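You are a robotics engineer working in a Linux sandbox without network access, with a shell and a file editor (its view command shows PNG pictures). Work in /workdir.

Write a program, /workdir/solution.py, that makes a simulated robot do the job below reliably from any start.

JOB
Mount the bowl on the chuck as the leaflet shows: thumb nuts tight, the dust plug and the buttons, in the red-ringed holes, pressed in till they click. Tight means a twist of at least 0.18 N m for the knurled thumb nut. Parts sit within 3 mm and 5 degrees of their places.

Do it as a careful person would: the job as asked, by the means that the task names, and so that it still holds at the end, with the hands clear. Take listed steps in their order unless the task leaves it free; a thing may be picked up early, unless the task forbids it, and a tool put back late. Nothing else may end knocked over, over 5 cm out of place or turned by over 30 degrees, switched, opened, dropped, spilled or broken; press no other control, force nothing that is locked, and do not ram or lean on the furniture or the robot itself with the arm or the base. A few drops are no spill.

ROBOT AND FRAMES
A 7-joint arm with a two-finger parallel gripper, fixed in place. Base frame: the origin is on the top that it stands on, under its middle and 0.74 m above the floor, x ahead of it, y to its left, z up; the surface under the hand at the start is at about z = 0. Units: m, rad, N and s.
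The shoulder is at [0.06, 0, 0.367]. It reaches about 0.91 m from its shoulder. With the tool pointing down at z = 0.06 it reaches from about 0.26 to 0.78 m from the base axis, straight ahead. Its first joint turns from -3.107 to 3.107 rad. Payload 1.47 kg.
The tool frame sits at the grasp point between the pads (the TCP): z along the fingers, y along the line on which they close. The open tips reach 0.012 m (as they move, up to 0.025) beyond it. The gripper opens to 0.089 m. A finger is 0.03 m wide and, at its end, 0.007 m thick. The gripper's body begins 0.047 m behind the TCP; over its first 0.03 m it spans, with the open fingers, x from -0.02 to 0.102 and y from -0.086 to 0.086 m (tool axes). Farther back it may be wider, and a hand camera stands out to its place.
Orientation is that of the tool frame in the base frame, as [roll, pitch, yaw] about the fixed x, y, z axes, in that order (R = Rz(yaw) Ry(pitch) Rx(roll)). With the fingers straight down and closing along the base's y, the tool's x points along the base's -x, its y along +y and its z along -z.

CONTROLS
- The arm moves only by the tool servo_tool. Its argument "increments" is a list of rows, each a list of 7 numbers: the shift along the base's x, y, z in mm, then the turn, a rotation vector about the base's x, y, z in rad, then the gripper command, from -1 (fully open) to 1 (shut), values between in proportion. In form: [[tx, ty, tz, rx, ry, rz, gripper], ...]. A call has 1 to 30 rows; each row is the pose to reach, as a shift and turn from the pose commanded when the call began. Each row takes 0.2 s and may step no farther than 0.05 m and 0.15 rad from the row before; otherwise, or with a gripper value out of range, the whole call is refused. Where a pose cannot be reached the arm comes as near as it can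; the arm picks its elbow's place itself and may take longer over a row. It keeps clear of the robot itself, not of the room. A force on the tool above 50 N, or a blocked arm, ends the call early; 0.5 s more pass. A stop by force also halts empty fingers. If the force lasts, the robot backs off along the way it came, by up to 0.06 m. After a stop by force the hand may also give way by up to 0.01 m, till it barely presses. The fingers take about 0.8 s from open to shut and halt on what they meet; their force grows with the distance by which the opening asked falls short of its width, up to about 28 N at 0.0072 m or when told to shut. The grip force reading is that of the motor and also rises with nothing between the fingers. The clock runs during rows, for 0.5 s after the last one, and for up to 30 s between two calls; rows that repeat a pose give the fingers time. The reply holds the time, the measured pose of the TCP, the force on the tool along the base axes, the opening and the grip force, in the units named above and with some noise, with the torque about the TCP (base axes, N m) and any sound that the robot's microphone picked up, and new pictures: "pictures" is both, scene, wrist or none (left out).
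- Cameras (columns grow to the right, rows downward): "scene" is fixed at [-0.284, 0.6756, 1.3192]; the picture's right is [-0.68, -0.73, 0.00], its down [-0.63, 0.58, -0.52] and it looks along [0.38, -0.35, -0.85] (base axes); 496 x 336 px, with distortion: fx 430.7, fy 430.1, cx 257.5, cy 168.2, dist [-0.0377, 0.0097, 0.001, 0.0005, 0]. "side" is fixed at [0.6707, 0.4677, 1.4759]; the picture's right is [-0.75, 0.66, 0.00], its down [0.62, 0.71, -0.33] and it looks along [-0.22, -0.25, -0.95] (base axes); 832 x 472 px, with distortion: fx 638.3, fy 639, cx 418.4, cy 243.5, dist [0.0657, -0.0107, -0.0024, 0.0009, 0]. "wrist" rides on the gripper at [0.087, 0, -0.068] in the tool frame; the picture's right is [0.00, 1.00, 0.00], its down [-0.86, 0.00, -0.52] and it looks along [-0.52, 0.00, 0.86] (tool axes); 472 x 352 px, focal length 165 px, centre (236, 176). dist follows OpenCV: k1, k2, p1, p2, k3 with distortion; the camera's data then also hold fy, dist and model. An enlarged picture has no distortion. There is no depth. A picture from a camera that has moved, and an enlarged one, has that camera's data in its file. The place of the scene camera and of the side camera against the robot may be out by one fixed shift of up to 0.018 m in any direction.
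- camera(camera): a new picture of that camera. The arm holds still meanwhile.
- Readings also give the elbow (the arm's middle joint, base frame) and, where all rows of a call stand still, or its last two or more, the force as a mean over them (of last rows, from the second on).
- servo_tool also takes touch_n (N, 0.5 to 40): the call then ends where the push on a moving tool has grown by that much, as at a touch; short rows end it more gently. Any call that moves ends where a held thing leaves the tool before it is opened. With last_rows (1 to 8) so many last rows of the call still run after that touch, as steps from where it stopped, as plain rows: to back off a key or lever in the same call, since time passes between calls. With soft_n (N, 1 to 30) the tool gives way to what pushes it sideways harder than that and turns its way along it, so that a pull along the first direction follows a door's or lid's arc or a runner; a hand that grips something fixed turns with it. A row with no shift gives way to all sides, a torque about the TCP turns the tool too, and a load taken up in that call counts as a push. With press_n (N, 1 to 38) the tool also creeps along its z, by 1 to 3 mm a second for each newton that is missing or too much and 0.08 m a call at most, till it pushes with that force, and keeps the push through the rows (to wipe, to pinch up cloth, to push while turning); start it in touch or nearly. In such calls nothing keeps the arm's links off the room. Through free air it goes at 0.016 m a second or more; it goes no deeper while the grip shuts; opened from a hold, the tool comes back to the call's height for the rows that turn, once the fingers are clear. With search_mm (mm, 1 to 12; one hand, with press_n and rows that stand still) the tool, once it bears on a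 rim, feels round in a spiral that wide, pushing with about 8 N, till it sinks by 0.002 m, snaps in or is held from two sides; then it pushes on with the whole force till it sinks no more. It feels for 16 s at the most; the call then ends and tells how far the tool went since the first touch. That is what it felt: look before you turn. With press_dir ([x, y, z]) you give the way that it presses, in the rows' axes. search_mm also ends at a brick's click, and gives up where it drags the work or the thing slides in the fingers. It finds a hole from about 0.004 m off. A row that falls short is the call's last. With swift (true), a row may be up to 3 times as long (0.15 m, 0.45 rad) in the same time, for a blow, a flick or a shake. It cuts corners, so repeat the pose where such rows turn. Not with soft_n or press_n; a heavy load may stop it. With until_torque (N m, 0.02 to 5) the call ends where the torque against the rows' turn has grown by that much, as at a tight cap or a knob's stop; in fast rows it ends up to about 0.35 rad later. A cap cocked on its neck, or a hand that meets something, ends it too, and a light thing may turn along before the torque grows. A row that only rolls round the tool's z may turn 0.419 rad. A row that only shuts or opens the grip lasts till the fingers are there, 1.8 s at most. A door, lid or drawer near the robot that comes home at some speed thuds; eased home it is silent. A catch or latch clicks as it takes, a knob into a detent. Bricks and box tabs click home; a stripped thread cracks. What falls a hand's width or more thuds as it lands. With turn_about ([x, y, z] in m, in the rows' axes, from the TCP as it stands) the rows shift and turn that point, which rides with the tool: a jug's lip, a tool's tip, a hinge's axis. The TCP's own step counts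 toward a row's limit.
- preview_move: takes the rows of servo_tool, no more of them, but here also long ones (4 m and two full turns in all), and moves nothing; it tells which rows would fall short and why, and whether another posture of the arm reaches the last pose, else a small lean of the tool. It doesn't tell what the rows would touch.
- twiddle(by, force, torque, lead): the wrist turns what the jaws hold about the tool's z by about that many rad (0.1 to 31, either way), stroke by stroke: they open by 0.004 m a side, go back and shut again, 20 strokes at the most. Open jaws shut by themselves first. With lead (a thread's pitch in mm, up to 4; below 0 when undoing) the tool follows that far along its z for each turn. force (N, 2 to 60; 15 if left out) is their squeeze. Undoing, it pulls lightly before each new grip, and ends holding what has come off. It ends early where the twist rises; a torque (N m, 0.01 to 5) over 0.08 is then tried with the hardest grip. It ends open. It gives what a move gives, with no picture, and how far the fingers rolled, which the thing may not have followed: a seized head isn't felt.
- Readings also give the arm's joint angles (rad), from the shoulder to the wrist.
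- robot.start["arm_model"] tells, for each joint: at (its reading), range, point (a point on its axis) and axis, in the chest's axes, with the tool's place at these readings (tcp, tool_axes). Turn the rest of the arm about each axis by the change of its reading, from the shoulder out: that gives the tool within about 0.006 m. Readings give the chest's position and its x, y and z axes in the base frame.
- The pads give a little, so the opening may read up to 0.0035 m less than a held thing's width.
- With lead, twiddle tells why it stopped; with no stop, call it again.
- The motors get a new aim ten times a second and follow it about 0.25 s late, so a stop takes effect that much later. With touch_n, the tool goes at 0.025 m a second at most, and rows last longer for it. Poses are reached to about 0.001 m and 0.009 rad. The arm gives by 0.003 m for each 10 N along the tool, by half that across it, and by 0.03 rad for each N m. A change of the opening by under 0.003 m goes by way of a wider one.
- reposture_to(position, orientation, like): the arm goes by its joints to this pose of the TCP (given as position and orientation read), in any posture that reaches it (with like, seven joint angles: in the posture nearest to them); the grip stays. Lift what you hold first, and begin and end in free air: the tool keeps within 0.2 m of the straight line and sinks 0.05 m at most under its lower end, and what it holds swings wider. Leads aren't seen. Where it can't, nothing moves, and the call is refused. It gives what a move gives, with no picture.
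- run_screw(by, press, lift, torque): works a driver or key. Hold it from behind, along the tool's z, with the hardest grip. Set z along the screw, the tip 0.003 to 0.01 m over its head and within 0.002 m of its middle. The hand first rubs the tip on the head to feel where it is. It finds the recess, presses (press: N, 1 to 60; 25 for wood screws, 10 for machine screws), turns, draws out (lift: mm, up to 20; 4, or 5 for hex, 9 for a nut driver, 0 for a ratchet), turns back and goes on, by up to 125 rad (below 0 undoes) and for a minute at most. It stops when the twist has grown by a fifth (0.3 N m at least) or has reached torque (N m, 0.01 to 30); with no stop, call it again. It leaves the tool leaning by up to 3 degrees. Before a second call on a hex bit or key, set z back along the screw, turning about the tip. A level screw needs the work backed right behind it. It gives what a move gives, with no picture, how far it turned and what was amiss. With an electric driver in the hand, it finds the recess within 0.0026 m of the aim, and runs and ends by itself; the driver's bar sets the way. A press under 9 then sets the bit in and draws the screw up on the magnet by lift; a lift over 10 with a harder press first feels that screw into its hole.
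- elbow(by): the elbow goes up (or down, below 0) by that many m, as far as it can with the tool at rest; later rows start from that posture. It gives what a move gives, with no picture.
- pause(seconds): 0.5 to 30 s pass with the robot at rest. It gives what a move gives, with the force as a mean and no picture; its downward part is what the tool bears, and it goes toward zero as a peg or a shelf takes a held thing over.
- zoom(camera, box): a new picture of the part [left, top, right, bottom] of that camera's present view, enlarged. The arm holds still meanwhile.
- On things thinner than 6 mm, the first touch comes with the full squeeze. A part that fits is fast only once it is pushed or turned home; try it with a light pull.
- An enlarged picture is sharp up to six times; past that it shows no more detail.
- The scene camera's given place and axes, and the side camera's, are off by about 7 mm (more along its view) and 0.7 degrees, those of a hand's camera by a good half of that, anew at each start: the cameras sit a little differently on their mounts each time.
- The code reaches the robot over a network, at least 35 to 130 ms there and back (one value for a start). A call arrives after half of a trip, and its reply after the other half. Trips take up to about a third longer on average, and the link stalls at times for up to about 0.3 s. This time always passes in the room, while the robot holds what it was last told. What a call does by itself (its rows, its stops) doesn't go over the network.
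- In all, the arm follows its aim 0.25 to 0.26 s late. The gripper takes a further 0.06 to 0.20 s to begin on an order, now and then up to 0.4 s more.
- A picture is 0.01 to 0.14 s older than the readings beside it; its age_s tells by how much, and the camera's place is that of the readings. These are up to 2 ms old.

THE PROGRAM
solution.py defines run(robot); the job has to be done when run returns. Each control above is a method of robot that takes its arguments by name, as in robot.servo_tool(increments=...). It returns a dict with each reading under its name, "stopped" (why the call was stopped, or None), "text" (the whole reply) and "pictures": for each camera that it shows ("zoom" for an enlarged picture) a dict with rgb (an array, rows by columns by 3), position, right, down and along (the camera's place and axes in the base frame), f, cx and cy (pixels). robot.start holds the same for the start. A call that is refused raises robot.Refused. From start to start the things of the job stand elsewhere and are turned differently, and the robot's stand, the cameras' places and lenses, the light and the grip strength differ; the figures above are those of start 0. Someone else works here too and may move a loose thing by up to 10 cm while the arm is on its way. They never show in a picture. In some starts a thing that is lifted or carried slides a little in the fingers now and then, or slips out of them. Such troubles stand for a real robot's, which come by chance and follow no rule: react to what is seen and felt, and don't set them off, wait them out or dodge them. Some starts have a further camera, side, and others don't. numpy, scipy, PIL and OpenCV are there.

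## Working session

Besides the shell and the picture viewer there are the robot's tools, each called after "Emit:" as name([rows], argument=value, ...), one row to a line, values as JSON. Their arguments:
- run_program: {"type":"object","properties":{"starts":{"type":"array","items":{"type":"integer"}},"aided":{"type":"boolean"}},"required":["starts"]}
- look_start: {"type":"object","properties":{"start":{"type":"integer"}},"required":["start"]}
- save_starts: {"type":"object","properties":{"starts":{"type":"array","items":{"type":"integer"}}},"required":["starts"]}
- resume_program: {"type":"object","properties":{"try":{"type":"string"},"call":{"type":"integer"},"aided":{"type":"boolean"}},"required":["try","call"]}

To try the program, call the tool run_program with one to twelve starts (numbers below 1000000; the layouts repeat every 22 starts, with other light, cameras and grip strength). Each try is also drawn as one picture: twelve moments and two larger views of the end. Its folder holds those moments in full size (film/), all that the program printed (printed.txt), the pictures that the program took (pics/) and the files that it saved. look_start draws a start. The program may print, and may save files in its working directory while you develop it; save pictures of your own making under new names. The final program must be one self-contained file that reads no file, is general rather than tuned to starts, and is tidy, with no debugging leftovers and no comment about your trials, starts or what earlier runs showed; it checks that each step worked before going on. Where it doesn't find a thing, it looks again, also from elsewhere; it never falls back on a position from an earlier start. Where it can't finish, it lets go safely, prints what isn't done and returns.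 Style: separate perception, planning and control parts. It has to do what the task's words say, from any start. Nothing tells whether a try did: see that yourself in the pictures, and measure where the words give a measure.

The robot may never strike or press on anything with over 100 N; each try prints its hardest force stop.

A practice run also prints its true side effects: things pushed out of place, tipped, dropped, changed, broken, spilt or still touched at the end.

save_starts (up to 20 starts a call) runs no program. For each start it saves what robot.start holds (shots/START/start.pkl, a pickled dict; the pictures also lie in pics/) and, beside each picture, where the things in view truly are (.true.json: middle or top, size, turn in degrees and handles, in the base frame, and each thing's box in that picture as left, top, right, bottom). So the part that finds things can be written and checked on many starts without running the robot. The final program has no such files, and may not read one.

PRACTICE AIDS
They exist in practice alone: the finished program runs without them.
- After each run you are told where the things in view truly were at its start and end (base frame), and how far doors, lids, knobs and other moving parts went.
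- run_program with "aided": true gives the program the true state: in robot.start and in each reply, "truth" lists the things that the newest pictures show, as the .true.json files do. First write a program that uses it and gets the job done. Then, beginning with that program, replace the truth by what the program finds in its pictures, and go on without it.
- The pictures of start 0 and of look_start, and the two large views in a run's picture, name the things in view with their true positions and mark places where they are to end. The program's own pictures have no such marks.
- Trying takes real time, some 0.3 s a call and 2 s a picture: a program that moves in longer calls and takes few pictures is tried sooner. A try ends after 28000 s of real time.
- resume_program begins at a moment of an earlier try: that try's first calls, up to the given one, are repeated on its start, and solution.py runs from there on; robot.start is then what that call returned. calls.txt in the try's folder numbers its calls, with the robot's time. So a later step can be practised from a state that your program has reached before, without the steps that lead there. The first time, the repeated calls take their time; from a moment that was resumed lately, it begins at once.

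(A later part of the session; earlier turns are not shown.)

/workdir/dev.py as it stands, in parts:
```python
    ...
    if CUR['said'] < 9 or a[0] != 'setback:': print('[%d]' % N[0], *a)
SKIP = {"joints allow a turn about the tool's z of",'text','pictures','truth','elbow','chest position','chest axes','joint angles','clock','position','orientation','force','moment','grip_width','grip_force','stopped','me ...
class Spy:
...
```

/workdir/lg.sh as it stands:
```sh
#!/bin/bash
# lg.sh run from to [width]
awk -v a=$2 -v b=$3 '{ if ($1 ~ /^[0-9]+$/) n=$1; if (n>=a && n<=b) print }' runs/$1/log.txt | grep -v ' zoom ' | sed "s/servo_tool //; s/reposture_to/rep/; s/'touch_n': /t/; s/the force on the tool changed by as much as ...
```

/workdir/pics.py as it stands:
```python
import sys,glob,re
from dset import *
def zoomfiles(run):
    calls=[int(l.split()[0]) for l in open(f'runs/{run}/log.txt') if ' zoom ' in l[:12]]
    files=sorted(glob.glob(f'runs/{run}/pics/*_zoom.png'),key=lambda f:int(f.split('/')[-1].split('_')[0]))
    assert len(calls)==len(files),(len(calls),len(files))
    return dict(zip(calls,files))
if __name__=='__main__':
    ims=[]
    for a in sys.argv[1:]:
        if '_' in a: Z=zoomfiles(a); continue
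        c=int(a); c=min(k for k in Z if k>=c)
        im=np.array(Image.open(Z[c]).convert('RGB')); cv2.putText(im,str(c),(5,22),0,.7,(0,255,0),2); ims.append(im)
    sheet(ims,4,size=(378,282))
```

```bash
cd /workdir && grep -n -i "50 N\|force on the tool \(rose\|went\|exce\|above\)\|blocked" runs/035_start24/log.txt | cut -c1-260; python pics.py 035_start23 381 385 387 389 035_start38 463 469 471 473
```

```text
415:331 963s twiddle {'by': 31, 'lead': 1.5, 'torque': 0.25} -> [0.2341, -0.1805, 0.1403] F [-0.9, 1.7, 1.5] M [0.05, -0.01, 0.01] w 0.0 g20 the force on the tool passed its limit at 50 N (the readings are from after {'stops so far': '1, the hardest at 50 N', 
416:332 964s servo_tool (1, [0.0, 0.0, 0.0], 0.24, {}) -> [0.2342, -0.1806, 0.1402] F [-0.3, 0.11, 0.76] M [-0.01, 0.02, 0.01] w 34.0 g0  {'stops so far': '1, the hardest at 50 N'}
417:333 966s servo_tool (5, [0.0, 0.0, 34.8], 0.24, {}) -> [0.2334, -0.1814, 0.1751] F [0.6, 0.1, 1.6] M [0.02, 0.02, 0.02] w 34.0 g0  {'stops so far': '1, the hardest at 50 N'}
418:334 968s servo_tool (2, [0.0, 0.0, 0.0], 1.0, {}) -> [0.2336, -0.1811, 0.1749] F [0.06, -0.01, 0.0] M [0.01, 0.0, -0.01] w 0.1 g22  {'stops so far': '1, the hardest at 50 N'}
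419:335 968s servo_tool (1, [-0.1, 0.4, 0.0], 1.0, {}) -> [0.2335, -0.1811, 0.1748] F [0.4, -0.2, -0.2] M [0.0, 0.0, 0.0] w 0.1 g23  {'stops so far': '1, the hardest at 50 N'}
420:336 970s servo_tool (7, [0.0, 0.0, -30.7], 1.0, {'touch_n': 4}) -> [0.2352, -0.1808, 0.1449] F [-0.6, -0.9, -0.5] M [0.02, -0.01, -0.02] w 0.1 g22  {'stops so far': '1, the hardest at 50 N'}
421:337 972s servo_tool (8, [0.0, 0.0, -7.2], 1.0, {'touch_n': 3}) -> [0.2346, -0.1792, 0.1405] F [-0.9, 0.0, 0.9] M [0.01, 0.01, 0.0] w 0.1 g23 stopped in row 6: the force on the tool changed by as much as was asked; th {'stops so far': '1, the hardest at 50 
422:338 973s servo_tool (3, [-0.6, -0.9, 34.6], 1.0, {}) -> [0.2323, -0.1803, 0.1739] F [0.4, -0.5, 0.7] M [-0.03, -0.01, 0.02] w 0.1 g23  {'stops so far': '1, the hardest at 50 N'}
424:339 975s reposture_to [-0.8  -0.5  -0.    2.99 -0.    0.65 -0.28] -> [0.2343, -0.1804, 0.178] F [0.9, -0.1, -0.6] M [0.02, -0.02, 0.01] w 0.1 g23  {'stops so far': '1, the hardest at 50 N'}
425:340 977s servo_tool (1, [0.0, 0.0, 0.0], 0.06, {}) -> [0.2342, -0.1803, 0.1779] F [0.07, 0.14, 0.15] M [-0.01, 0.06, -0.01] w 41.4 g0  {'stops so far': '1, the hardest at 50 N'}
427:342 979s servo_tool (10, [0.0, -0.0, -47.4], 0.06, {'touch_n': 4}) -> [0.2338, -0.18, 0.1307] F [0.1, 0.3, -0.3] M [0.0, 0.01, 0.03] w 41.4 g0  {'stops so far': '1, the hardest at 50 N'}
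429:343 991s twiddle {'by': 31, 'lead': 0.1, 'torque': 0.25} -> [0.2341, -0.1802, 0.1307] F [-0.47, 0.08, 0.07] M [0.01, -0.01, -0.01] w 38.8 g0 the twist at the wrist rose to the torque asked for {'stops so far': '1, the hardest at 50 N', 'fingers rolled': 0.
430:344 992s servo_tool (1, [0.0, 0.0, 0.0], 0.24, {}) -> [0.2341, -0.1802, 0.1307] F [-0.14, -0.25, 0.1] M [-0.01, 0.01, -0.02] w 33.8 g0  {'stops so far': '1, the hardest at 50 N'}
431:345 994s servo_tool (6, [0.0, 0.0, 44.3], 0.24, {}) -> [0.2336, -0.18, 0.1748] F [0.2, -0.5, -0.2] M [0.0, -0.03, -0.03] w 33.8 g0  {'stops so far': '1, the hardest at 50 N'}
432:346 995s servo_tool (2, [0.0, 0.0, 0.0], 1.0, {}) -> [0.2336, -0.1798, 0.1747] F [-0.21, -0.08, 0.05] M [0.02, -0.01, -0.01] w 0.1 g22  {'stops so far': '1, the hardest at 50 N'}
433:347 996s servo_tool (1, [-0.1, 0.1, 0.0], 1.0, {}) -> [0.2336, -0.1798, 0.1747] F [0.6, -0.7, -0.2] M [0.0, -0.01, -0.02] w 0.1 g23  {'stops so far': '1, the hardest at 50 N'}
434:348 998s servo_tool (7, [0.0, 0.0, -30.6], 1.0, {'touch_n': 4}) -> [0.2337, -0.1796, 0.1443] F [0.1, -0.2, -0.9] M [-0.03, 0.01, 0.0] w 0.1 g23  {'stops so far': '1, the hardest at 50 N'}
435:349 1000s servo_tool (8, [0.0, 0.0, -7.2], 1.0, {'touch_n': 3}) -> [0.233, -0.1806, 0.1404] F [-0.2, -0.6, 0.4] M [0.01, 0.06, 0.02] w 0.1 g23 stopped in row 6: the force on the tool changed by as much as was asked; th {'stops so far': '1, the hardest at 5
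436:350 1001s servo_tool (3, [1.0, 0.5, 34.6], 1.0, {}) -> [0.2338, -0.178, 0.1746] F [0.2, 0.4, -0.8] M [0.03, 0.02, -0.03] w 0.1 g23  {'stops so far': '1, the hardest at 50 N'}
440:351 1004s reposture_to [-0.66  0.68 -0.    1.7   0.    0.76  0.18] -> [0.5289, -0.3651, 0.121] F [1.0, 0.3, 0.5] M [0.01, 0.02, 0.01] w 0.1 g22  {'stops so far': '1, the hardest at 50 N'}
441:352 1006s servo_tool (1, [0.0, 0.0, 0.0], -1.0, {}) -> [0.529, -0.3648, 0.1214] F [0.25, -0.09, -0.13] M [0.01, -0.03, 0.01] w 88.7 g0  {'stops so far': '1, the hardest at 50 N'}
444:355 1010s reposture_to [-0.63  0.83 -0.    1.28  0.    1.03 -1.89] -> [0.5948, -0.3894, 0.1691] F [-0.1, 0.2, -0.3] M [-0.04, -0.03, 0.0] w 88.7 g0  {'stops so far': '1, the hardest at 50 N'}
449:358 1012s servo_tool (1, [0.0, 0.0, 0.0], 0.06, {}) -> [0.5949, -0.3891, 0.17] F [-0.1, 0.11, -0.22] M [0.0, -0.01, 0.0] w 42.2 g0  {'stops so far': '1, the hardest at 50 N'}
450:359 1014s reposture_to [-0.68  0.95 -0.    1.2   0.    0.99 -1.99] -> [0.5832, -0.4246, 0.1249] F [0.2, 0.1, 0.3] M [-0.01, 0.03, -0.01] w 42.2 g0  {'stops so far': '1, the hardest at 50 N'}
453:362 1018s servo_tool (2, [0.0, -0.0, -51.8], 0.06, {'touch_n': 5}) -> [0.5848, -0.4239, 0.0728] F [0.5, -0.6, 0.8] M [-0.02, 0.0, 0.0] w 42.2 g0  {'stops so far': '1, the hardest at 50 N'}
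454:363 1020s servo_tool (8, [0.0, 0.0, -40.0], 0.06, {'touch_n': 4}) -> [0.5827, -0.4249, 0.0322] F [0.2, -0.2, 0.1] M [-0.01, 0.01, -0.01] w 42.2 g0  {'stops so far': '1, the hardest at 50 N'}
455:364 1021s servo_tool (2, [0.0, 0.0, 0.0], 1.0, {}) -> [0.5828, -0.4249, 0.0323] F [0.22, -0.11, 0.09] M [0.0, -0.05, -0.04] w 25.9 g28  {'stops so far': '1, the hardest at 50 N'}
456:365 1023s servo_tool (8, [0.0, 0.0, 40.0], 1.0, {}) -> [0.5836, -0.4253, 0.0715] F [0.1, -0.5, -0.3] M [-0.01, 0.01, 0.0] w 25.9 g28  {'stops so far': '1, the hardest at 50 N'}
457:366 1025s servo_tool (6, [0.0, 0.0, 60.5], 1.0, {}) -> [0.5818, -0.4254, 0.1325] F [0.7, -0.5, -0.6] M [-0.05, -0.03, 0.02] w 25.9 g28  {'stops so far': '1, the hardest at 50 N'}
459:367 1029s reposture_to [-0.8  -0.23  0.    2.78 -0.    0.6   0.52] -> [0.2795, -0.2261, 0.178] F [0.1, -0.1, -1.3] M [0.0, -0.02, 0.02] w 25.7 g28  {'stops so far': '1, the hardest at 50 N'}
461:369 1031s servo_tool (6, [0.0, -0.0, -27.5], 1.0, {'touch_n': 4}) -> [0.2801, -0.2261, 0.1497] F [-0.1, -0.1, -0.9] M [-0.04, 0.01, 0.0] w 25.7 g28  {'stops so far': '1, the hardest at 50 N'}
462:370 1033s servo_tool (24, [0.0, 0.0, -24.0], 1.0, {'touch_n': 3}) -> [0.2807, -0.2268, 0.1442] F [-0.4, 0.5, 0.9] M [0.02, 0.02, -0.02] w 25.7 g28 stopped in row 8: the force on the tool changed by as much as was asked; th {'stops so far': '1, the hardest 
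463:371 1038s servo_tool (5, [0.0, 0.0, 0.0], 1.0, {'press_n': 8, 'press_dir': [0, 0, -1], 'search_mm': 3}) -> [0.28, -0.2257, 0.1402] F [-0.76, 0.79, 6.61] M [0.0, -0.02, 0.0] w 25.7 g28 stopped in row 5: it sank and bears again, or is held from two sides; th
466:372 1100s twiddle {'by': 31, 'lead': 1.5, 'torque': 0.25} -> [0.2804, -0.2261, 0.1369] F [0.1, -0.12, -0.06] M [0.0, -0.01, -0.01] w 38.9 g0  {'stops so far': '1, the hardest at 50 N', 'fingers rolled': 17.977, 'strokes': 7}
468:373 1160s twiddle {'by': 31, 'lead': 1.5, 'torque': 0.25} -> [0.2799, -0.2263, 0.1344] F [-0.22, -0.14, 0.02] M [0.02, 0.03, -0.01] w 40.3 g0  {'stops so far': '1, the hardest at 50 N', 'fingers rolled': 15.533, 'strokes': 6}
470:374 1194s twiddle {'by': 31, 'lead': 1.5, 'torque': 0.25} -> [0.2801, -0.2261, 0.1331] F [0.28, -0.09, -0.07] M [0.01, 0.0, 0.01] w 39.1 g0 the twist at the wrist rose to the torque asked for {'stops so far': '1, the hardest at 50 N', 'fingers rolled': 4.5
471:375 1195s servo_tool (1, [0.0, 0.0, 0.0], 0.24, {}) -> [0.2801, -0.2262, 0.133] F [-0.13, -0.14, -0.2] M [-0.04, -0.02, -0.03] w 33.9 g0  {'stops so far': '1, the hardest at 50 N'}
472:376 1197s servo_tool (6, [0.0, 0.0, 42.2], 0.24, {}) -> [0.2795, -0.2254, 0.1763] F [0.6, -0.6, 0.2] M [0.01, 0.03, -0.01] w 33.9 g0  {'stops so far': '1, the hardest at 50 N'}
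473:377 1198s servo_tool (2, [0.0, 0.0, 0.0], 1.0, {}) -> [0.2793, -0.2244, 0.1763] F [-0.17, 0.26, -0.12] M [0.01, 0.01, -0.02] w 0.2 g21  {'stops so far': '1, the hardest at 50 N'}
474:378 1199s servo_tool (1, [-0.1, -0.0, 0.0], 1.0, {}) -> [0.2793, -0.2251, 0.1752] F [0.5, 0.0, 0.0] M [-0.05, 0.0, 0.0] w 0.2 g21  {'stops so far': '1, the hardest at 50 N'}
475:379 1201s servo_tool (7, [0.0, 0.0, -30.9], 1.0, {'touch_n': 4}) -> [0.2799, -0.2267, 0.1447] F [0.2, 0.3, 0.4] M [-0.03, -0.03, 0.01] w 0.2 g21  {'stops so far': '1, the hardest at 50 N'}
476:380 1203s servo_tool (8, [0.0, 0.0, -7.2], 1.0, {'touch_n': 3}) -> [0.2804, -0.2261, 0.1404] F [-0.1, -0.7, 0.4] M [0.02, 0.04, 0.0] w 0.2 g21 stopped in row 7: the force on the tool changed by as much as was asked; th {'stops so far': '1, the hardest at 5
477:381 1204s servo_tool (3, [-0.4, -0.0, 34.9], 1.0, {}) -> [0.2793, -0.2258, 0.1757] F [-0.3, 0.0, 0.1] M [0.0, 0.0, 0.05] w 0.2 g21  {'stops so far': '1, the hardest at 50 N'}
479:382 1206s reposture_to [-0.35 -0.38 -0.    2.82 -0.    0.7   0.9 ] -> [0.3372, -0.1021, 0.1999] F [0.1, -0.1, 0.5] M [0.01, -0.01, -0.01] w 0.2 g21  {'stops so far': '1, the hardest at 50 N'}
480:383 1208s servo_tool (1, [0.0, 0.0, 0.0], -1.0, {}) -> [0.3371, -0.1023, 0.1997] F [0.15, 0.03, 0.13] M [-0.02, 0.0, 0.0] w 89.0 g0  {'stops so far': '1, the hardest at 50 N'}
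483:385 1211s reposture_to [-0.55 -0.13 -0.    2.67  0.    0.6  -0.97] -> [0.3577, -0.1822, 0.179] F [0.1, -0.4, 0.6] M [0.01, 0.03, -0.01] w 89.0 g0  {'stops so far': '1, the hardest at 50 N'}
486:387 1214s reposture_to [-0.57 -0.32 -0.    2.77  0.    0.69 -2.67] -> [0.3208, -0.1687, 0.1998] F [0.1, 0.7, 0.4] M [-0.01, -0.02, -0.04] w 89.0 g0  {'stops so far': '1, the hardest at 50 N'}
489:389 1216s reposture_to [-1.06 -0.37 -0.    2.81 -0.    0.7  -2.74] -> [0.2064, -0.2617, 0.2002] F [0.2, -0.2, 0.0] M [0.0, 0.01, 0.01] w 89.0 g0  {'stops so far': '1, the hardest at 50 N'}
492:391 1221s reposture_to [-1.03 -0.08 -0.01  2.6   0.11  1.06  0.15] -> [0.2073, -0.2084, 0.1733] F [0.4, -0.1, 0.5] M [0.01, 0.02, -0.02] w 89.0 g0  {'stops so far': '1, the hardest at 50 N'}
495:393 1224s reposture_to [-1.12 -0.25 -0.    2.71  0.    0.68 -1.53] -> [0.2055, -0.296, 0.1993] F [0.2, -0.6, -0.9] M [-0.03, -0.01, 0.01] w 89.0 g0  {'stops so far': '1, the hardest at 50 N'}
498:395 1226s reposture_to [-0.89 -0.15 -0.    2.69  0.    0.6  -1.31] -> [0.2746, -0.2652, 0.1796] F [0.3, -0.8, -0.2] M [0.0, -0.02, 0.01] w 89.0 g0  {'stops so far': '1, the hardest at 50 N'}
503:397 1227s reposture_to [-1.39 -0.08 -0.    2.86  0.    0.36 -0.97] -> [0.1138, -0.2946, 0.1241] F [0.5, -0.3, -0.5] M [0.03, 0.02, 0.01] w 89.0 g0  {'stops so far': '1, the hardest at 50 N'}
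506:400 1231s reposture_to [-1.19 -0.06 -0.    2.67  0.    0.53  1.32] -> [0.1896, -0.3265, 0.1598] F [-0.6, 0.3, -0.3] M [0.02, -0.04, -0.02] w 89.0 g0  {'stops so far': '1, the hardest at 50 N'}
507:401 1232s reposture_to [-1.19  0.14 -0.    2.68  0.    0.32  1.32] -> [0.1897, -0.3265, 0.1026] F [0.6, 0.5, -0.6] M [0.0, 0.0, 0.0] w 89.0 g0  {'stops so far': '1, the hardest at 50 N'}
512:404 1241s servo_tool (1, [0.0, 0.0, 0.0], 0.43, {}) -> [0.1897, -0.3265, 0.1026] F [0.16, 0.13, 0.07] M [0.0, 0.01, 0.0] w 25.6 g0  {'stops so far': '1, the hardest at 50 N'}
513:405 1243s reposture_to [-1.37 -0.12  0.01  2.79  1.06  0.48  1.09] -> [0.1719, -0.3234, 0.1606] F [0.3, 0.2, -0.9] M [0.01, 0.0, 0.01] w 25.6 g0  {'stops so far': '1, the hardest at 50 N'}
514:406 1244s reposture_to [-1.36  0.01  0.02  2.75  1.25  0.43  0.9 ] -> [0.1716, -0.3232, 0.1293] F [0.1, -0.2, 0.0] M [0.03, -0.05, 0.0] w 25.6 g0  {'stops so far': '1, the hardest at 50 N'}
517:409 1247s servo_tool (2, [0.0, 0.0, -57.4], 0.43, {'touch_n': 5}) -> [0.1705, -0.323, 0.0719] F [-0.3, -0.1, 0.6] M [-0.01, -0.02, -0.01] w 25.6 g0  {'stops so far': '1, the hardest at 50 N'}
518:410 1249s servo_tool (9, [0.0, 0.0, -40.0], 0.43, {'touch_n': 4}) -> [0.1719, -0.3226, 0.0309] F [0.1, 0.3, -0.3] M [-0.02, -0.05, 0.0] w 25.6 g0  {'stops so far': '1, the hardest at 50 N'}
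519:411 1250s servo_tool (2, [0.0, 0.0, 0.0], 1.0, {}) -> [0.172, -0.3227, 0.031] F [-0.05, 0.07, 0.03] M [0.03, -0.02, -0.01] w 17.7 g28  {'stops so far': '1, the hardest at 50 N'}
520:412 1253s servo_tool (9, [0.0, 0.0, 40.0], 1.0, {}) -> [0.1723, -0.3229, 0.0712] F [0.2, -0.4, -0.7] M [0.0, 0.01, -0.02] w 17.7 g28  {'stops so far': '1, the hardest at 50 N'}
521:413 1254s servo_tool (6, [0.0, 0.0, 60.5], 1.0, {}) -> [0.1721, -0.3233, 0.1324] F [0.3, -0.6, -0.6] M [0.03, 0.0, 0.01] w 17.0 g28  {'stops so far': '1, the hardest at 50 N'}
524:414 1259s reposture_to [-1.84  0.38  0.1   2.25  0.81  1.05 -0.88] -> [0.1293, -0.3998, 0.1422] F [-0.8, 0.0, -0.3] M [0.03, 0.01, 0.02] w 17.0 g28  {'stops so far': '1, the hardest at 50 N'}
525:415 1262s reposture_to [-2.4   0.76  0.27  1.74  0.4   1.66 -2.68] -> [-0.0399, -0.3686, 0.16] F [0.2, 0.5, -0.5] M [0.01, -0.01, -0.04] w 17.0 g28  {'stops so far': '1, the hardest at 50 N'}
526:416 1263s reposture_to [-2.39  0.84  0.26  1.72  0.39  1.61 -2.7 ] -> [-0.0398, -0.3685, 0.1262] F [0.3, -0.2, 0.0] M [0.05, 0.0, 0.01] w 17.0 g28  {'stops so far': '1, the hardest at 50 N'}
528:418 1266s servo_tool (3, [-0.0, -0.0, -60.5], 1.0, {'touch_n': 4}) -> [-0.0385, -0.369, 0.0636] F [-0.2, 0.7, -0.4] M [-0.02, 0.0, 0.03] w 17.0 g27  {'stops so far': '1, the hardest at 50 N'}
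529:419 1268s servo_tool (7, [0.0, 0.0, -34.0], 1.0, {'touch_n': 3}) -> [-0.0401, -0.3685, 0.0305] F [-0.2, 0.1, -0.1] M [0.01, 0.01, -0.02] w 17.0 g28  {'stops so far': '1, the hardest at 50 N'}
530:420 1272s servo_tool (23, [0.0, 0.0, -11.0], 1.0, {'touch_n': 1.5}) -> [-0.0393, -0.3682, 0.025] F [-0.9, -0.5, 0.3] M [-0.01, 0.02, 0.02] w 17.0 g28 stopped in row 14: the force on the tool changed by as much as was asked; t {'stops so far': '1, the harde
531:421 1273s servo_tool (1, [0.0, 0.0, 0.0], 0.22, {}) -> [-0.0393, -0.3682, 0.025] F [0.08, -0.15, 0.01] M [-0.03, 0.01, 0.04] w 33.8 g0  {'stops so far': '1, the hardest at 50 N'}
532:422 1275s servo_tool (6, [-0.9, -0.4, 40.6], 0.22, {}) -> [-0.0407, -0.3679, 0.0653] F [0.8, -0.1, 0.8] M [0.02, 0.0, 0.02] w 33.8 g0  {'stops so far': '1, the hardest at 50 N'}
533:423 1276s servo_tool (2, [0.0, 0.0, 58.1], 0.22, {}) -> [-0.04, -0.3697, 0.1226] F [-0.1, 0.4, 0.3] M [-0.02, 0.04, -0.01] w 33.8 g0  {'stops so far': '1, the hardest at 50 N'}
535:424 1277s reposture_to [-2.39  0.64  0.24  1.75  0.45  1.77 -2.66] -> [-0.0393, -0.3704, 0.2199] F [-0.2, 0.5, 0.3] M [-0.01, 0.01, 0.0] w 33.8 g0  {'stops so far': '1, the hardest at 50 N'}
536:425 1279s reposture_to [-2.14  0.35  0.12  2.02  0.22  1.27 -2.69] -> [-0.0631, -0.3792, 0.1849] F [1.1, 1.3, 0.2] M [0.0, 0.03, 0.01] w 33.8 g0  {'stops so far': '1, the hardest at 50 N'}
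537:426 1280s reposture_to [-1.89  0.07 -0.    2.29  0.    0.78 -2.73] -> [-0.0778, -0.4225, 0.2201] F [-0.4, -0.1, -0.2] M [-0.01, 0.01, 0.01] w 33.8 g0  {'stops so far': '1, the hardest at 50 N'}
538:427 1281s reposture_to [-1.89  0.31 -0.    2.34  0.    0.49 -2.73] -> [-0.0785, -0.4219, 0.1179] F [0.5, 0.0, 0.3] M [-0.01, -0.03, 0.04] w 33.8 g0  {'stops so far': '1, the hardest at 50 N'}
539:428 1282s servo_tool (1, [0.0, 0.0, 0.0], -1.0, {}) -> [-0.0783, -0.4224, 0.1183] F [-0.18, 0.02, -0.32] M [0.04, -0.01, 0.02] w 88.6 g0  {'stops so far': '1, the hardest at 50 N'}
< truncated lines 77-180 >
...2, [0.0, 0.0, 0.0], 1.0, {}) -> [0.2563, -0.4657, 0.0432] F [0.04, 0.17, 0.07] M [0.04, 0.02, 0.03] w 18.7 g27  {'stops so far': '1, the hardest at 50 N'}
719:578 1510s servo_tool (9, [0.0, 0.0, 40.0], 1.0, {}) -> [0.2555, -0.465, 0.0813] F [0.3, -0.3, -0.2] M [0.02, 0.04, -0.03] w 18.7 g28  {'stops so far': '1, the hardest at 50 N'}
720:579 1512s servo_tool (6, [0.0, 0.0, 60.5], 1.0, {}) -> [0.256, -0.4661, 0.1431] F [-0.3, -0.1, -0.1] M [0.01, 0.01, 0.0] w 18.7 g28  {'stops so far': '1, the hardest at 50 N'}
722:580 1514s reposture_to [-0.81 -0.41  0.    2.84 -0.01  1.06 -0.02] -> [0.1977, -0.1451, 0.1885] F [0.7, 0.5, -0.1] M [0.01, 0.0, -0.01] w 18.7 g28  {'stops so far': '1, the hardest at 50 N'}
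724:582 1517s servo_tool (8, [0.0, -0.0, -39.5], 1.0, {'touch_n': 4}) -> [0.1988, -0.1456, 0.1493] F [-0.7, -0.4, 0.4] M [0.01, -0.02, 0.0] w 18.7 g28  {'stops so far': '1, the hardest at 50 N'}
725:583 1519s servo_tool (21, [0.0, 0.0, -21.0], 1.0, {'touch_n': 3}) -> [0.1973, -0.1455, 0.1395] F [-0.1, 0.0, 0.3] M [0.0, 0.01, 0.01] w 18.7 g28 stopped in row 11: the force on the tool changed by as much as was asked; t {'stops so far': '1, the hardest at
726:584 1522s servo_tool (5, [0.0, 0.0, 0.0], 1.0, {'press_n': 12, 'press_dir': [0, 0, -1], 'search_mm': 4}) -> [0.1984, -0.1464, 0.132] F [-1.05, -0.38, 7.28] M [0.06, -0.01, -0.01] w 18.7 g28 stopped in row 5: it sank and bears again, or is held from two sid
728:585 1523s servo_tool (1, [0.0, 0.0, 0.0], 0.22, {}) -> [0.1984, -0.1463, 0.1319] F [0.33, 0.03, -0.07] M [0.0, -0.02, 0.04] w 34.6 g0  {'stops so far': '1, the hardest at 50 N'}
729:586 1525s servo_tool (6, [0.0, 0.0, 45.2], 0.22, {}) -> [0.1982, -0.1451, 0.1787] F [0.1, -0.1, -0.7] M [-0.04, -0.01, 0.02] w 34.6 g0  {'stops so far': '1, the hardest at 50 N'}
733:588 1528s reposture_to [-1.64  0.39 -0.    2.28  0.    0.48 -0.81] -> [0.0277, -0.4594, 0.1019] F [0.3, -0.4, 0.5] M [-0.03, -0.01, 0.01] w 34.6 g0  {'stops so far': '1, the hardest at 50 N'}
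734:589 1530s servo_tool (1, [0.0, 0.0, 0.0], -1.0, {}) -> [0.0266, -0.4601, 0.1024] F [0.13, -0.22, -0.05] M [-0.02, 0.0, -0.02] w 88.9 g0  {'stops so far': '1, the hardest at 50 N'}
737:592 1533s reposture_to [-1.64  0.25 -0.    2.26  0.    0.63 -2.06] -> [0.0268, -0.4626, 0.1599] F [-0.3, 0.2, -0.2] M [-0.03, -0.02, -0.02] w 88.9 g0  {'stops so far': '1, the hardest at 50 N'}
738:593 1534s reposture_to [-1.64  0.39 -0.    2.27  0.    0.48 -2.06] -> [0.0259, -0.4627, 0.1028] F [0.0, 0.4, 0.7] M [0.07, -0.02, 0.02] w 88.9 g0  {'stops so far': '1, the hardest at 50 N'}
743:596 1538s servo_tool (1, [0.0, 0.0, 0.0], 0.22, {}) -> [0.0259, -0.4624, 0.1027] F [0.01, 0.16, 0.16] M [0.0, -0.01, -0.02] w 34.5 g0  {'stops so far': '1, the hardest at 50 N'}
744:597 1541s reposture_to [-1.64  0.35 -0.    2.07 -0.02  0.92 -0.06] -> [0.0251, -0.4585, 0.1598] F [0.5, -0.3, -0.7] M [-0.03, -0.01, 0.04] w 34.5 g0  {'stops so far': '1, the hardest at 50 N'}
745:598 1542s reposture_to [-1.64  0.42 -0.    2.08 -0.02  0.84 -0.06] -> [0.0254, -0.4589, 0.1272] F [-0.5, -0.1, -0.1] M [0.0, 0.02, 0.0] w 34.5 g0  {'stops so far': '1, the hardest at 50 N'}
748:601 1544s servo_tool (2, [-0.0, -0.0, -45.9], 0.22, {'touch_n': 5}) -> [0.0233, -0.4594, 0.0807] F [0.3, -0.6, 0.2] M [0.04, -0.02, 0.01] w 34.5 g0  {'stops so far': '1, the hardest at 50 N'}
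749:602 1547s servo_tool (9, [0.0, 0.0, -40.0], 0.22, {'touch_n': 4}) -> [0.0253, -0.4589, 0.0415] F [-0.1, 0.3, -1.0] M [-0.04, 0.0, 0.01] w 34.5 g0  {'stops so far': '1, the hardest at 50 N'}
750:603 1548s servo_tool (2, [0.0, 0.0, 0.0], 1.0, {}) -> [0.0253, -0.4588, 0.0416] F [0.06, -0.07, 0.17] M [-0.02, -0.05, -0.03] w 18.4 g28  {'stops so far': '1, the hardest at 50 N'}
751:604 1551s servo_tool (9, [0.0, 0.0, 40.0], 1.0, {}) -> [0.0254, -0.458, 0.0808] F [0.6, -0.3, 0.0] M [0.01, 0.0, 0.0] w 18.4 g28  {'stops so far': '1, the hardest at 50 N'}
752:605 1552s servo_tool (6, [0.0, 0.0, 60.5], 1.0, {}) -> [0.0252, -0.457, 0.1417] F [-0.5, -0.3, 0.2] M [-0.02, 0.0, 0.0] w 18.4 g27  {'stops so far': '1, the hardest at 50 N'}
754:606 1554s reposture_to [-1.   -0.34 -0.    2.8   0.01  0.88  0.04] -> [0.1982, -0.2138, 0.187] F [-0.5, 0.4, -0.1] M [0.03, 0.01, 0.01] w 18.4 g28  {'stops so far': '1, the hardest at 50 N'}
756:608 1557s servo_tool (8, [0.0, -0.0, -39.5], 1.0, {'touch_n': 4}) -> [0.1989, -0.2149, 0.1481] F [-0.2, -1.4, -0.1] M [-0.02, 0.02, 0.01] w 18.4 g28  {'stops so far': '1, the hardest at 50 N'}
757:609 1560s servo_tool (22, [0.0, 0.0, -21.0], 1.0, {'touch_n': 3}) -> [0.198, -0.2146, 0.1377] F [0.1, 0.1, -0.2] M [0.01, -0.03, -0.01] w 18.4 g28 stopped in row 13: the force on the tool changed by as much as was asked; t {'stops so far': '1, the hardest 
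758:610 1566s servo_tool (5, [0.0, 0.0, 0.0], 1.0, {'press_n': 12, 'press_dir': [0, 0, -1], 'search_mm': 4}) -> [0.1991, -0.2148, 0.1306] F [-0.34, 0.37, 7.1] M [-0.05, 0.0, -0.02] w 18.4 g28 stopped in row 5: it sank and bears again, or is held from two sides
760:611 1567s servo_tool (1, [0.0, 0.0, 0.0], 0.22, {}) -> [0.199, -0.2148, 0.1316] F [0.11, -0.11, -0.71] M [0.03, 0.01, 0.01] w 34.5 g0  {'stops so far': '1, the hardest at 50 N'}
761:612 1569s servo_tool (6, [0.0, 0.0, 45.0], 0.22, {}) -> [0.1987, -0.2146, 0.1763] F [0.6, 1.3, -0.1] M [0.01, -0.01, -0.03] w 34.5 g0  {'stops so far': '1, the hardest at 50 N'}
765:614 1572s reposture_to [-1.1   0.83 -0.    1.41  0.    0.89  0.16] -> [0.3522, -0.5746, 0.1236] F [0.2, -0.3, 0.6] M [0.05, 0.02, 0.0] w 34.5 g0  {'stops so far': '1, the hardest at 50 N'}
766:615 1573s servo_tool (1, [0.0, 0.0, 0.0], -1.0, {}) -> [0.3527, -0.5737, 0.1244] F [-0.09, 0.16, -0.03] M [0.0, 0.0, 0.03] w 89.0 g0  {'stops so far': '1, the hardest at 50 N'}
769:618 1578s reposture_to [-1.07  0.93 -0.05  1.33 -0.26  0.48 -2.56] -> [0.3807, -0.6772, 0.1486] F [-0.1, 0.2, 0.3] M [-0.02, -0.02, 0.02] w 89.0 g0  {'stops so far': '1, the hardest at 50 N'}
774:621 1582s servo_tool (1, [0.0, 0.0, 0.0], 0.22, {}) -> [0.3806, -0.6772, 0.1487] F [-0.22, 0.37, -0.14] M [0.02, -0.02, 0.01] w 34.9 g0  {'stops so far': '1, the hardest at 50 N'}
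775:622 1584s reposture_to [-1.06  1.05 -0.01  1.04 -0.2   0.95 -2.01] -> [0.3754, -0.6444, 0.127] F [0.5, 0.0, -0.9] M [-0.02, 0.03, 0.01] w 34.9 g0  {'stops so far': '1, the hardest at 50 N'}
778:625 1586s servo_tool (2, [0.0, -0.0, -45.9], 0.22, {'touch_n': 5}) -> [0.3762, -0.6444, 0.0807] F [-0.1, 0.4, 0.8] M [0.03, 0.01, -0.04] w 34.9 g0  {'stops so far': '1, the hardest at 50 N'}
779:626 1588s servo_tool (9, [0.0, 0.0, -40.0], 0.22, {'touch_n': 4}) -> [0.3758, -0.6449, 0.0423] F [-0.2, -0.6, -0.2] M [0.03, -0.03, -0.02] w 34.9 g0  {'stops so far': '1, the hardest at 50 N'}
780:627 1590s servo_tool (2, [0.0, 0.0, 0.0], 1.0, {}) -> [0.3758, -0.6448, 0.0422] F [-0.07, 0.0, -0.18] M [-0.03, 0.01, -0.02] w 18.8 g28  {'stops so far': '1, the hardest at 50 N'}
781:628 1592s servo_tool (9, [0.0, 0.0, 40.0], 1.0, {}) -> [0.3752, -0.645, 0.0818] F [0.6, -0.3, 0.6] M [-0.03, 0.0, 0.02] w 18.8 g28  {'stops so far': '1, the hardest at 50 N'}
782:629 1594s servo_tool (6, [0.0, 0.0, 60.5], 1.0, {}) -> [0.3741, -0.6448, 0.1418] F [-0.4, -0.3, -0.3] M [0.0, 0.0, 0.02] w 18.8 g28  {'stops so far': '1, the hardest at 50 N'}
784:630 1598s reposture_to [-0.97 -0.11 -0.    2.58  0.02  0.87  0.07] -> [0.2439, -0.2623, 0.1877] F [0.0, -1.6, -0.3] M [0.01, 0.0, 0.01] w 18.8 g28  {'stops so far': '1, the hardest at 50 N'}
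786:632 1600s servo_tool (8, [0.0, -0.0, -39.5], 1.0, {'touch_n': 4}) -> [0.2446, -0.2627, 0.1488] F [0.8, -0.6, -0.2] M [-0.04, -0.02, -0.02] w 18.8 g28  {'stops so far': '1, the hardest at 50 N'}
787:633 1603s servo_tool (22, [0.0, 0.0, -21.0], 1.0, {'touch_n': 3}) -> [0.2448, -0.2621, 0.138] F [1.3, 0.5, -0.1] M [0.01, -0.06, 0.01] w 18.8 g28 stopped in row 13: the force on the tool changed by as much as was asked; t {'stops so far': '1, the hardest a
788:634 1611s servo_tool (5, [0.0, 0.0, 0.0], 1.0, {'press_n': 12, 'press_dir': [0, 0, -1], 'search_mm': 4}) -> [0.2456, -0.2618, 0.1317] F [0.15, 1.05, 7.05] M [0.0, 0.01, 0.03] w 18.3 g28 stopped in row 5: it sank and bears again, or is held from two sides; 
790:635 1612s servo_tool (1, [0.0, 0.0, 0.0], 0.22, {}) -> [0.2456, -0.2618, 0.1317] F [-0.03, -0.01, -0.16] M [-0.05, 0.05, 0.0] w 34.4 g0  {'stops so far': '1, the hardest at 50 N'}
791:636 1614s servo_tool (6, [0.0, 0.0, 44.5], 0.22, {}) -> [0.2461, -0.2635, 0.1766] F [-0.2, -0.1, -0.6] M [0.0, 0.0, 0.03] w 34.4 g0  {'stops so far': '1, the hardest at 50 N'}
795:638 1616s reposture_to [-1.36  0.68 -0.    1.69  0.    0.77 -0.11] -> [0.1817, -0.5821, 0.1237] F [0.5, -0.2, 0.0] M [0.06, -0.05, -0.01] w 34.4 g0  {'stops so far': '1, the hardest at 50 N'}
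796:639 1618s servo_tool (1, [0.0, 0.0, 0.0], -1.0, {}) -> [0.1822, -0.582, 0.1243] F [0.07, 0.09, -0.04] M [0.0, 0.01, -0.02] w 89.0 g0  {'stops so far': '1, the hardest at 50 N'}
799:642 1622s reposture_to [-1.35  0.91 -0.    1.17  0.    1.06 -2.19] -> [0.2061, -0.6613, 0.1602] F [-0.5, 0.1, 0.1] M [0.0, -0.02, 0.03] w 89.0 g0  {'stops so far': '1, the hardest at 50 N'}
800:643 1622s reposture_to [-1.35  1.   -0.    1.17  0.    0.97 -2.19] -> [0.206, -0.6597, 0.1013] F [-0.2, 0.7, -0.7] M [-0.03, -0.01, -0.01] w 89.0 g0  {'stops so far': '1, the hardest at 50 N'}
805:646 1627s servo_tool (1, [0.0, 0.0, 0.0], 0.22, {}) -> [0.206, -0.6608, 0.1021] F [-0.07, -0.13, 0.19] M [0.03, 0.02, -0.02] w 33.8 g0  {'stops so far': '1, the hardest at 50 N'}
806:647 1628s reposture_to [-1.34  0.96 -0.    1.18  0.    1.   -2.13] -> [0.2149, -0.6586, 0.1247] F [-0.1, 0.8, 1.0] M [-0.06, 0.01, -0.01] w 33.8 g0  {'stops so far': '1, the hardest at 50 N'}
809:650 1631s servo_tool (2, [0.0, -0.0, -45.9], 0.22, {'touch_n': 5}) -> [0.2153, -0.6607, 0.0812] F [-0.1, 0.3, 0.4] M [0.0, 0.02, 0.0] w 33.8 g0  {'stops so far': '1, the hardest at 50 N'}
810:651 1633s servo_tool (9, [-0.3, 1.7, -42.6], 0.22, {'touch_n': 4}) -> [0.2149, -0.6582, 0.0365] F [1.3, 0.1, -0.6] M [-0.02, -0.01, 0.0] w 33.8 g0  {'stops so far': '1, the hardest at 50 N'}
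811:652 1634s servo_tool (2, [0.0, 0.0, 0.0], 1.0, {}) -> [0.2149, -0.6582, 0.0365] F [0.18, -0.02, 0.04] M [-0.04, 0.04, 0.0] w 18.2 g28  {'stops so far': '1, the hardest at 50 N'}
812:653 1637s servo_tool (9, [0.0, 0.0, 40.0], 1.0, {}) -> [0.2153, -0.6576, 0.0759] F [-0.5, 0.0, 0.2] M [0.0, -0.02, 0.0] w 18.2 g28  {'stops so far': '1, the hardest at 50 N'}
813:654 1638s servo_tool (6, [-0.3, -1.4, 63.2], 1.0, {}) -> [0.214, -0.6579, 0.1395] F [-0.2, 0.2, -0.7] M [-0.03, -0.02, 0.0] w 18.2 g28  {'stops so far': '1, the hardest at 50 N'}
815:655 1641s reposture_to [-0.8  -0.09  0.    2.61 -0.    0.62 -1.59] -> [0.3127, -0.262, 0.1818] F [1.1, -0.3, -0.2] M [0.0, 0.01, 0.01] w 18.2 g28  {'stops so far': '1, the hardest at 50 N'}
817:657 1644s servo_tool (8, [0.0, -0.0, -39.5], 1.0, {'touch_n': 4}) -> [0.3138, -0.2622, 0.1413] F [-0.2, 0.5, -0.5] M [0.02, -0.03, 0.0] w 18.2 g28  {'stops so far': '1, the hardest at 50 N'}
818:658 1647s servo_tool (21, [0.0, 0.0, -21.0], 1.0, {'touch_n': 3}) -> [0.3123, -0.263, 0.1317] F [0.7, -0.7, -1.8] M [-0.03, 0.0, 0.01] w 18.2 g28 stopped in row 13: the force on the tool changed by as much as was asked; t {'stops so far': '1, the hardest a
819:659 1650s servo_tool (5, [0.0, 0.0, 0.0], 1.0, {'press_n': 12, 'press_dir': [0, 0, -1], 'search_mm': 4}) -> [0.3126, -0.2629, 0.1259] F [-0.68, 1.39, 7.51] M [-0.04, 0.05, 0.0] w 18.2 g28 stopped in row 5: it sank and bears again, or is held from two sides
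821:660 1651s servo_tool (1, [0.0, 0.0, 0.0], 0.22, {}) -> [0.3126, -0.2629, 0.1258] F [0.0, -0.06, 0.37] M [0.02, 0.0, 0.02] w 33.9 g0  {'stops so far': '1, the hardest at 50 N'}
822:661 1653s servo_tool (6, [0.0, 0.0, 44.6], 0.22, {}) -> [0.312, -0.2631, 0.1703] F [-0.9, -0.2, 0.5] M [-0.01, -0.04, 0.02] w 33.9 g0  {'stops so far': '1, the hardest at 50 N'}
826:663 1656s reposture_to [-1.03  0.38 -0.    1.93  0.    0.83 -0.2 ] -> [0.3363, -0.4631, 0.1994] F [0.1, -0.6, -0.3] M [-0.04, -0.01, 0.03] w 33.9 g0  {'stops so far': '1, the hardest at 50 N'}
827:664 1657s servo_tool (1, [0.0, 0.0, 0.0], -1.0, {}) -> [0.3364, -0.4633, 0.1993] F [-0.03, -0.01, -0.05] M [-0.01, 0.0, -0.02] w 88.6 g0  {'stops so far': '1, the hardest at 50 N'}
830:667 1660s reposture_to [-0.98  0.62 -0.    1.64  0.    0.88 -2.23] -> [0.3972, -0.4994, 0.1707] F [0.5, 0.3, -0.2] M [0.03, 0.0, 0.02] w 88.6 g0  {'stops so far': '1, the hardest at 50 N'}
835:670 1663s servo_tool (1, [0.0, 0.0, 0.0], -0.48, {}) -> [0.3972, -0.4993, 0.1708] F [-0.11, -0.19, 0.02] M [0.01, 0.01, 0.0] w 66.0 g0  {'stops so far': '1, the hardest at 50 N'}
836:671 1664s reposture_to [-1.01  0.73 -0.    1.58  0.    0.83 -2.32] -> [0.3885, -0.5198, 0.1281] F [-0.6, -0.2, -0.6] M [-0.02, 0.02, -0.01] w 66.0 g0  {'stops so far': '1, the hardest at 50 N'}
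839:674 1665s servo_tool (1, [0.0, -0.0, -5.0], -0.48, {'touch_n': 5}) -> [0.3879, -0.5201, 0.1234] F [0.1, -0.2, 1.0] M [0.02, 0.01, 0.0] w 66.0 g0  {'stops so far': '1, the hardest at 50 N'}
840:675 1668s servo_tool (9, [0.0, 0.0, -40.0], -0.48, {'touch_n': 4}) -> [0.3872, -0.5189, 0.0826] F [-0.1, 0.8, -1.0] M [-0.01, 0.02, 0.02] w 66.0 g0  {'stops so far': '1, the hardest at 50 N'}
841:676 1669s servo_tool (2, [0.0, 0.0, 0.0], 1.0, {}) -> [0.3875, -0.5191, 0.083] F [-0.14, -0.01, 0.19] M [-0.04, 0.08, 0.02] w 49.7 g27  {'stops so far': '1, the hardest at 50 N'}
842:677 1672s servo_tool (9, [0.0, 0.0, 40.0], 1.0, {}) -> [0.3888, -0.5205, 0.1227] F [-0.4, 0.1, -1.6] M [-0.01, -0.01, -0.03] w 49.7 g28  {'stops so far': '1, the hardest at 50 N'}
843:678 1673s servo_tool (6, [0.0, 0.0, 60.5], 1.0, {}) -> [0.3885, -0.5207, 0.1832] F [-0.7, -0.9, -0.9] M [0.02, -0.02, 0.0] w 49.7 g28  {'stops so far': '1, the hardest at 50 N'}
845:679 1676s reposture_to [-0.68 -0.51  0.    2.81 -0.    0.83 -0.42] -> [0.2817, -0.1793, 0.2288] F [0.1, 0.2, -0.8] M [0.02, 0.01, 0.01] w 49.7 g28  {'stops so far': '1, the hardest at 50 N'}
847:681 1678s servo_tool (4, [0.0, -0.0, -19.5], 1.0, {'touch_n': 4}) -> [0.2811, -0.1794, 0.2081] F [-0.4, 0.4, -0.7] M [0.01, 0.0, 0.0] w 49.7 g28  {'stops so far': '1, the hardest at 50 N'}
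848:682 1685s servo_tool (30, [0.0, 0.0, -29.1], 1.0, {'touch_n': 3}) -> [0.2815, -0.1805, 0.1811] F [0.4, -0.5, 0.2] M [0.07, 0.01, -0.04] w 49.7 g28 stopped in row 30: the force on the tool changed by as much as was asked; t {'stops so far': '1, the hardest 
850:683 1686s servo_tool (1, [0.0, 0.0, 0.0], -0.48, {}) -> [0.2815, -0.1805, 0.181] F [-0.18, 0.06, 0.04] M [-0.03, 0.02, 0.04] w 66.7 g0  {'stops so far': '1, the hardest at 50 N'}
851:684 1688s servo_tool (6, [0.0, 0.0, 44.9], -0.48, {}) -> [0.2815, -0.1803, 0.226] F [-0.2, -0.4, 0.6] M [0.0, 0.02, 0.02] w 66.7 g0  {'stops so far': '1, the hardest at 50 N'}
854:686 1689s servo_tool (4, [0.0, 0.0, 74.0], -0.48, {}) -> [0.2785, -0.1806, 0.3003] F [-1.0, -0.4, -0.5] M [-0.01, 0.01, 0.0] w 66.7 g0  {'stops so far': '1, the hardest at 50 N'}
```

View /workdir/tmp/m.png

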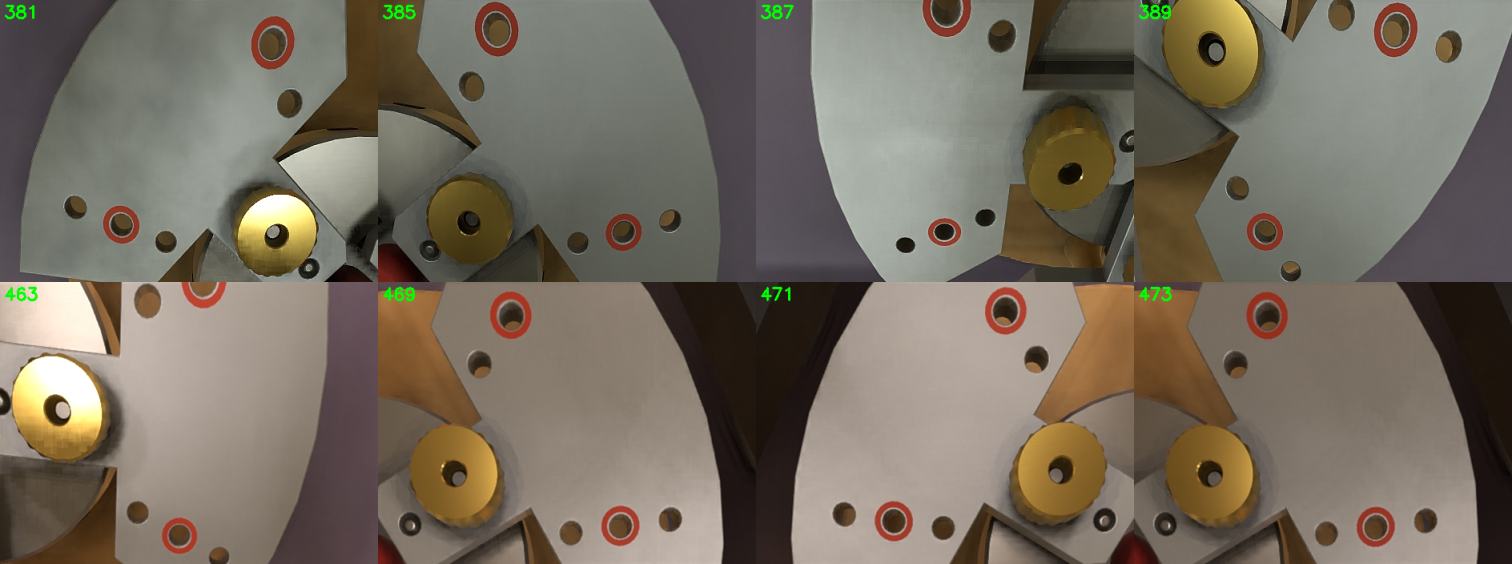

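```bash
cd /workdir && sed -i "s/'mean force'}/'mean force','stops so far'}/" dev.py && ./lg.sh 035_start24 322 332 230 | sed "s/{'stops so far[^}]*}//"; grep -A1 "^33[01] \|^329 " runs/035_start24/log.txt | grep -o "joints.*\|'fingers rolled.*" | cut -c1-200; for s in 22 23 24 28 33 34 36 38 3 9 13 15; do echo -n "$s: "; grep twiddle runs/035_start$s/log.txt | sed -E "s/.*'lead': ([0-9.]+), 'torque': ([0-9.]+)\} -> \[[^,]*, [^,]*, 0\.([0-9]+)\].* g[0-9]+ (.{0,14}).*/\1:\3:\4/" | sed "s/ {'.*//; s/the twist at t/T|/; s/1\.5://" | tr '\n' ' '; echo; done
```

```text
322 793s (2,[0.0,0.0,0.0],1.0) -> [0.4301,-0.3404,0.0321] F [0.16,0.04,0.28] w 25.9 g28  
323 795s (8,[0.0,0.0,40.0],1.0) -> [0.4317,-0.3397,0.0718] F [-0.4,0.4,-0.7] w 25.9 g28  
324 798s (6,[0.0,0.0,60.5],1.0) -> [0.4322,-0.3403,0.1329] F [0.6,-0.3,-0.1] w 25.9 g27  
== fit thumb nut upright [ 0.234  -0.1801]
325 800s rep [-0.81 -0.5  -0.    2.99  0.    0.65 -1.08] -> [0.2338,-0.182,0.1781] F [0.4,0.2,-1.1] w 25.9 g28  
   way: ends seated cost 1.8 tilt 0.00 open 16 goal [ 0.2339 -0.1816  0.1301]
327 803s (6,[0.0,-0.0,-27.5],1.0,{t4}) -> [0.2343,-0.1811,0.1496] F [-0.3,0.3,-0.5] w 25.9 g28  
328 806s (24,[0.0,0.0,-24.0],1.0,{t3}) -> [0.2335,-0.1812,0.14] F [0.9,0.1,-0.2] w 25.9 g27 row 13: the force on the tool changed by as much as was asked; t 
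   insert thumb nut True calls 2 off [-0.4  0.4  9.9]
   joints [-1.19 -0.35  0.51  3.01  0.37  0.46  2.91] None
329 868s twiddle {'by': 31,'lead': 1.5,'torque': 0.25} -> [0.2344,-0.1802,0.1386] F [-0.11,-0.28,0.01] w 38.8 g0  {'fingers rolled': 19.897,'strokes': 7}
   joints [-1.12 -0.34  0.42  3.01  0.3   0.46  2.96] None
330 928s twiddle {'by': 31,'lead': 1.5,'torque': 0.25} -> [0.2344,-0.1803,0.139] F [0.26,-0.12,-0.57] w 38.8 g0  {'fingers rolled': 15.708,'strokes': 6}
   joints [-0.7  -0.33 -0.12  3.01 -0.1   0.46  0.67] None
331 963s twiddle {'by': 31,'lead': 1.5,'torque': 0.25} -> [0.2341,-0.1805,0.1403] F [-0.9,1.7,1.5] w 0.0 g20 the force on the tool passed its limit at 50 N (the readings are from after {'stops so far': '1,the hardest at 50 N','fin
332 964s (1,[0.0,0.0,0.0],0.24) -> [0.2342,-0.1806,0.1402] F [-0.3,0.11,0.76] w 34.0 g0  
'fingers rolled': 19.897, 'strokes': 7}
joints [-1.12 -0.34  0.42  3.01  0.3   0.46  2.96] None
'fingers rolled': 15.708, 'strokes': 6}
joints [-0.7  -0.33 -0.12  3.01 -0.1   0.46  0.67] None
'fingers rolled': 6.772, 'strokes': 4}
22: 132: 1291: 0.1:1286:T| 133: 1294: 0.1:1282: 0.1:1296:T| 1368: 1339: 1304: 1302:T| 1336: 1306: 0.1:1302:T| 
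23: 1333: 131: 1298: 0.1:1297:T| 1363: 134: 1317:T| 1369: 1336: 1318:T| 1343: 1317: 0.1:1309:T| 
24: 1338: 1304: 0.1:1292:T| 1355: 1332: 1322:T| 1386: 139: 1403:the force on t 0.1:1307:T| 1369: 1344: 1331:T| 
28: 1335: 1312: 1288: 0.1:1289:T| 1332: 13: 0.1:1288:T| 1339: 1307: 0.1:1304:T| 1336: 1304: 0.1:1289:T| 
33: 1328: 1303: 1284:T| 1336: 1302: 0.1:1296:T| 1362: 1334: 1318:T| 1359: 1333: 1312:T| 
34: 1337: 13: 0.1:1291:T| 1329: 1302: 0.1:1288:T| 1331: 1312: 0.1:1304:T| 1335: 1295: 0.1:1284:T| 
36: 1329: 1307: 0.1:1294:T| 1337: 1308: 1304:T| 1326: 1308: 1305:T| 1356: 1325: 0.1:1309: 0.1:1326:T| 
38: 1352: 1334: 1332:T| 1364: 1335: 1311:T| 1323: 1286:T| 1371: 1351: 134:T| 
3: 1369: 1337: 1318:T| 1323: 1299: 0.1:1295:T| 1341: 1311: 0.1:1299:T| 1329: 1294: 0.1:13:T| 
9: 1337: 1299: 0.1:1284:T| 1334: 1312: 1299:T| 1344: 1315: 1305:T| 1334: 1303: 0.1:1293:T| 
13: 1337: 1302: 0.1:1292:T| 1332: 1284: 0.1:1294:T| 1379: 1338: 1326:T| 135: 1328: 1314:T| 
15: 139: 136: 1348:T| 1316: 1303: 0.1:1287: 0.1:1298:T| 1332: 1291: 0.1:1297:T| 1385: 1374: 1344:T| 
```

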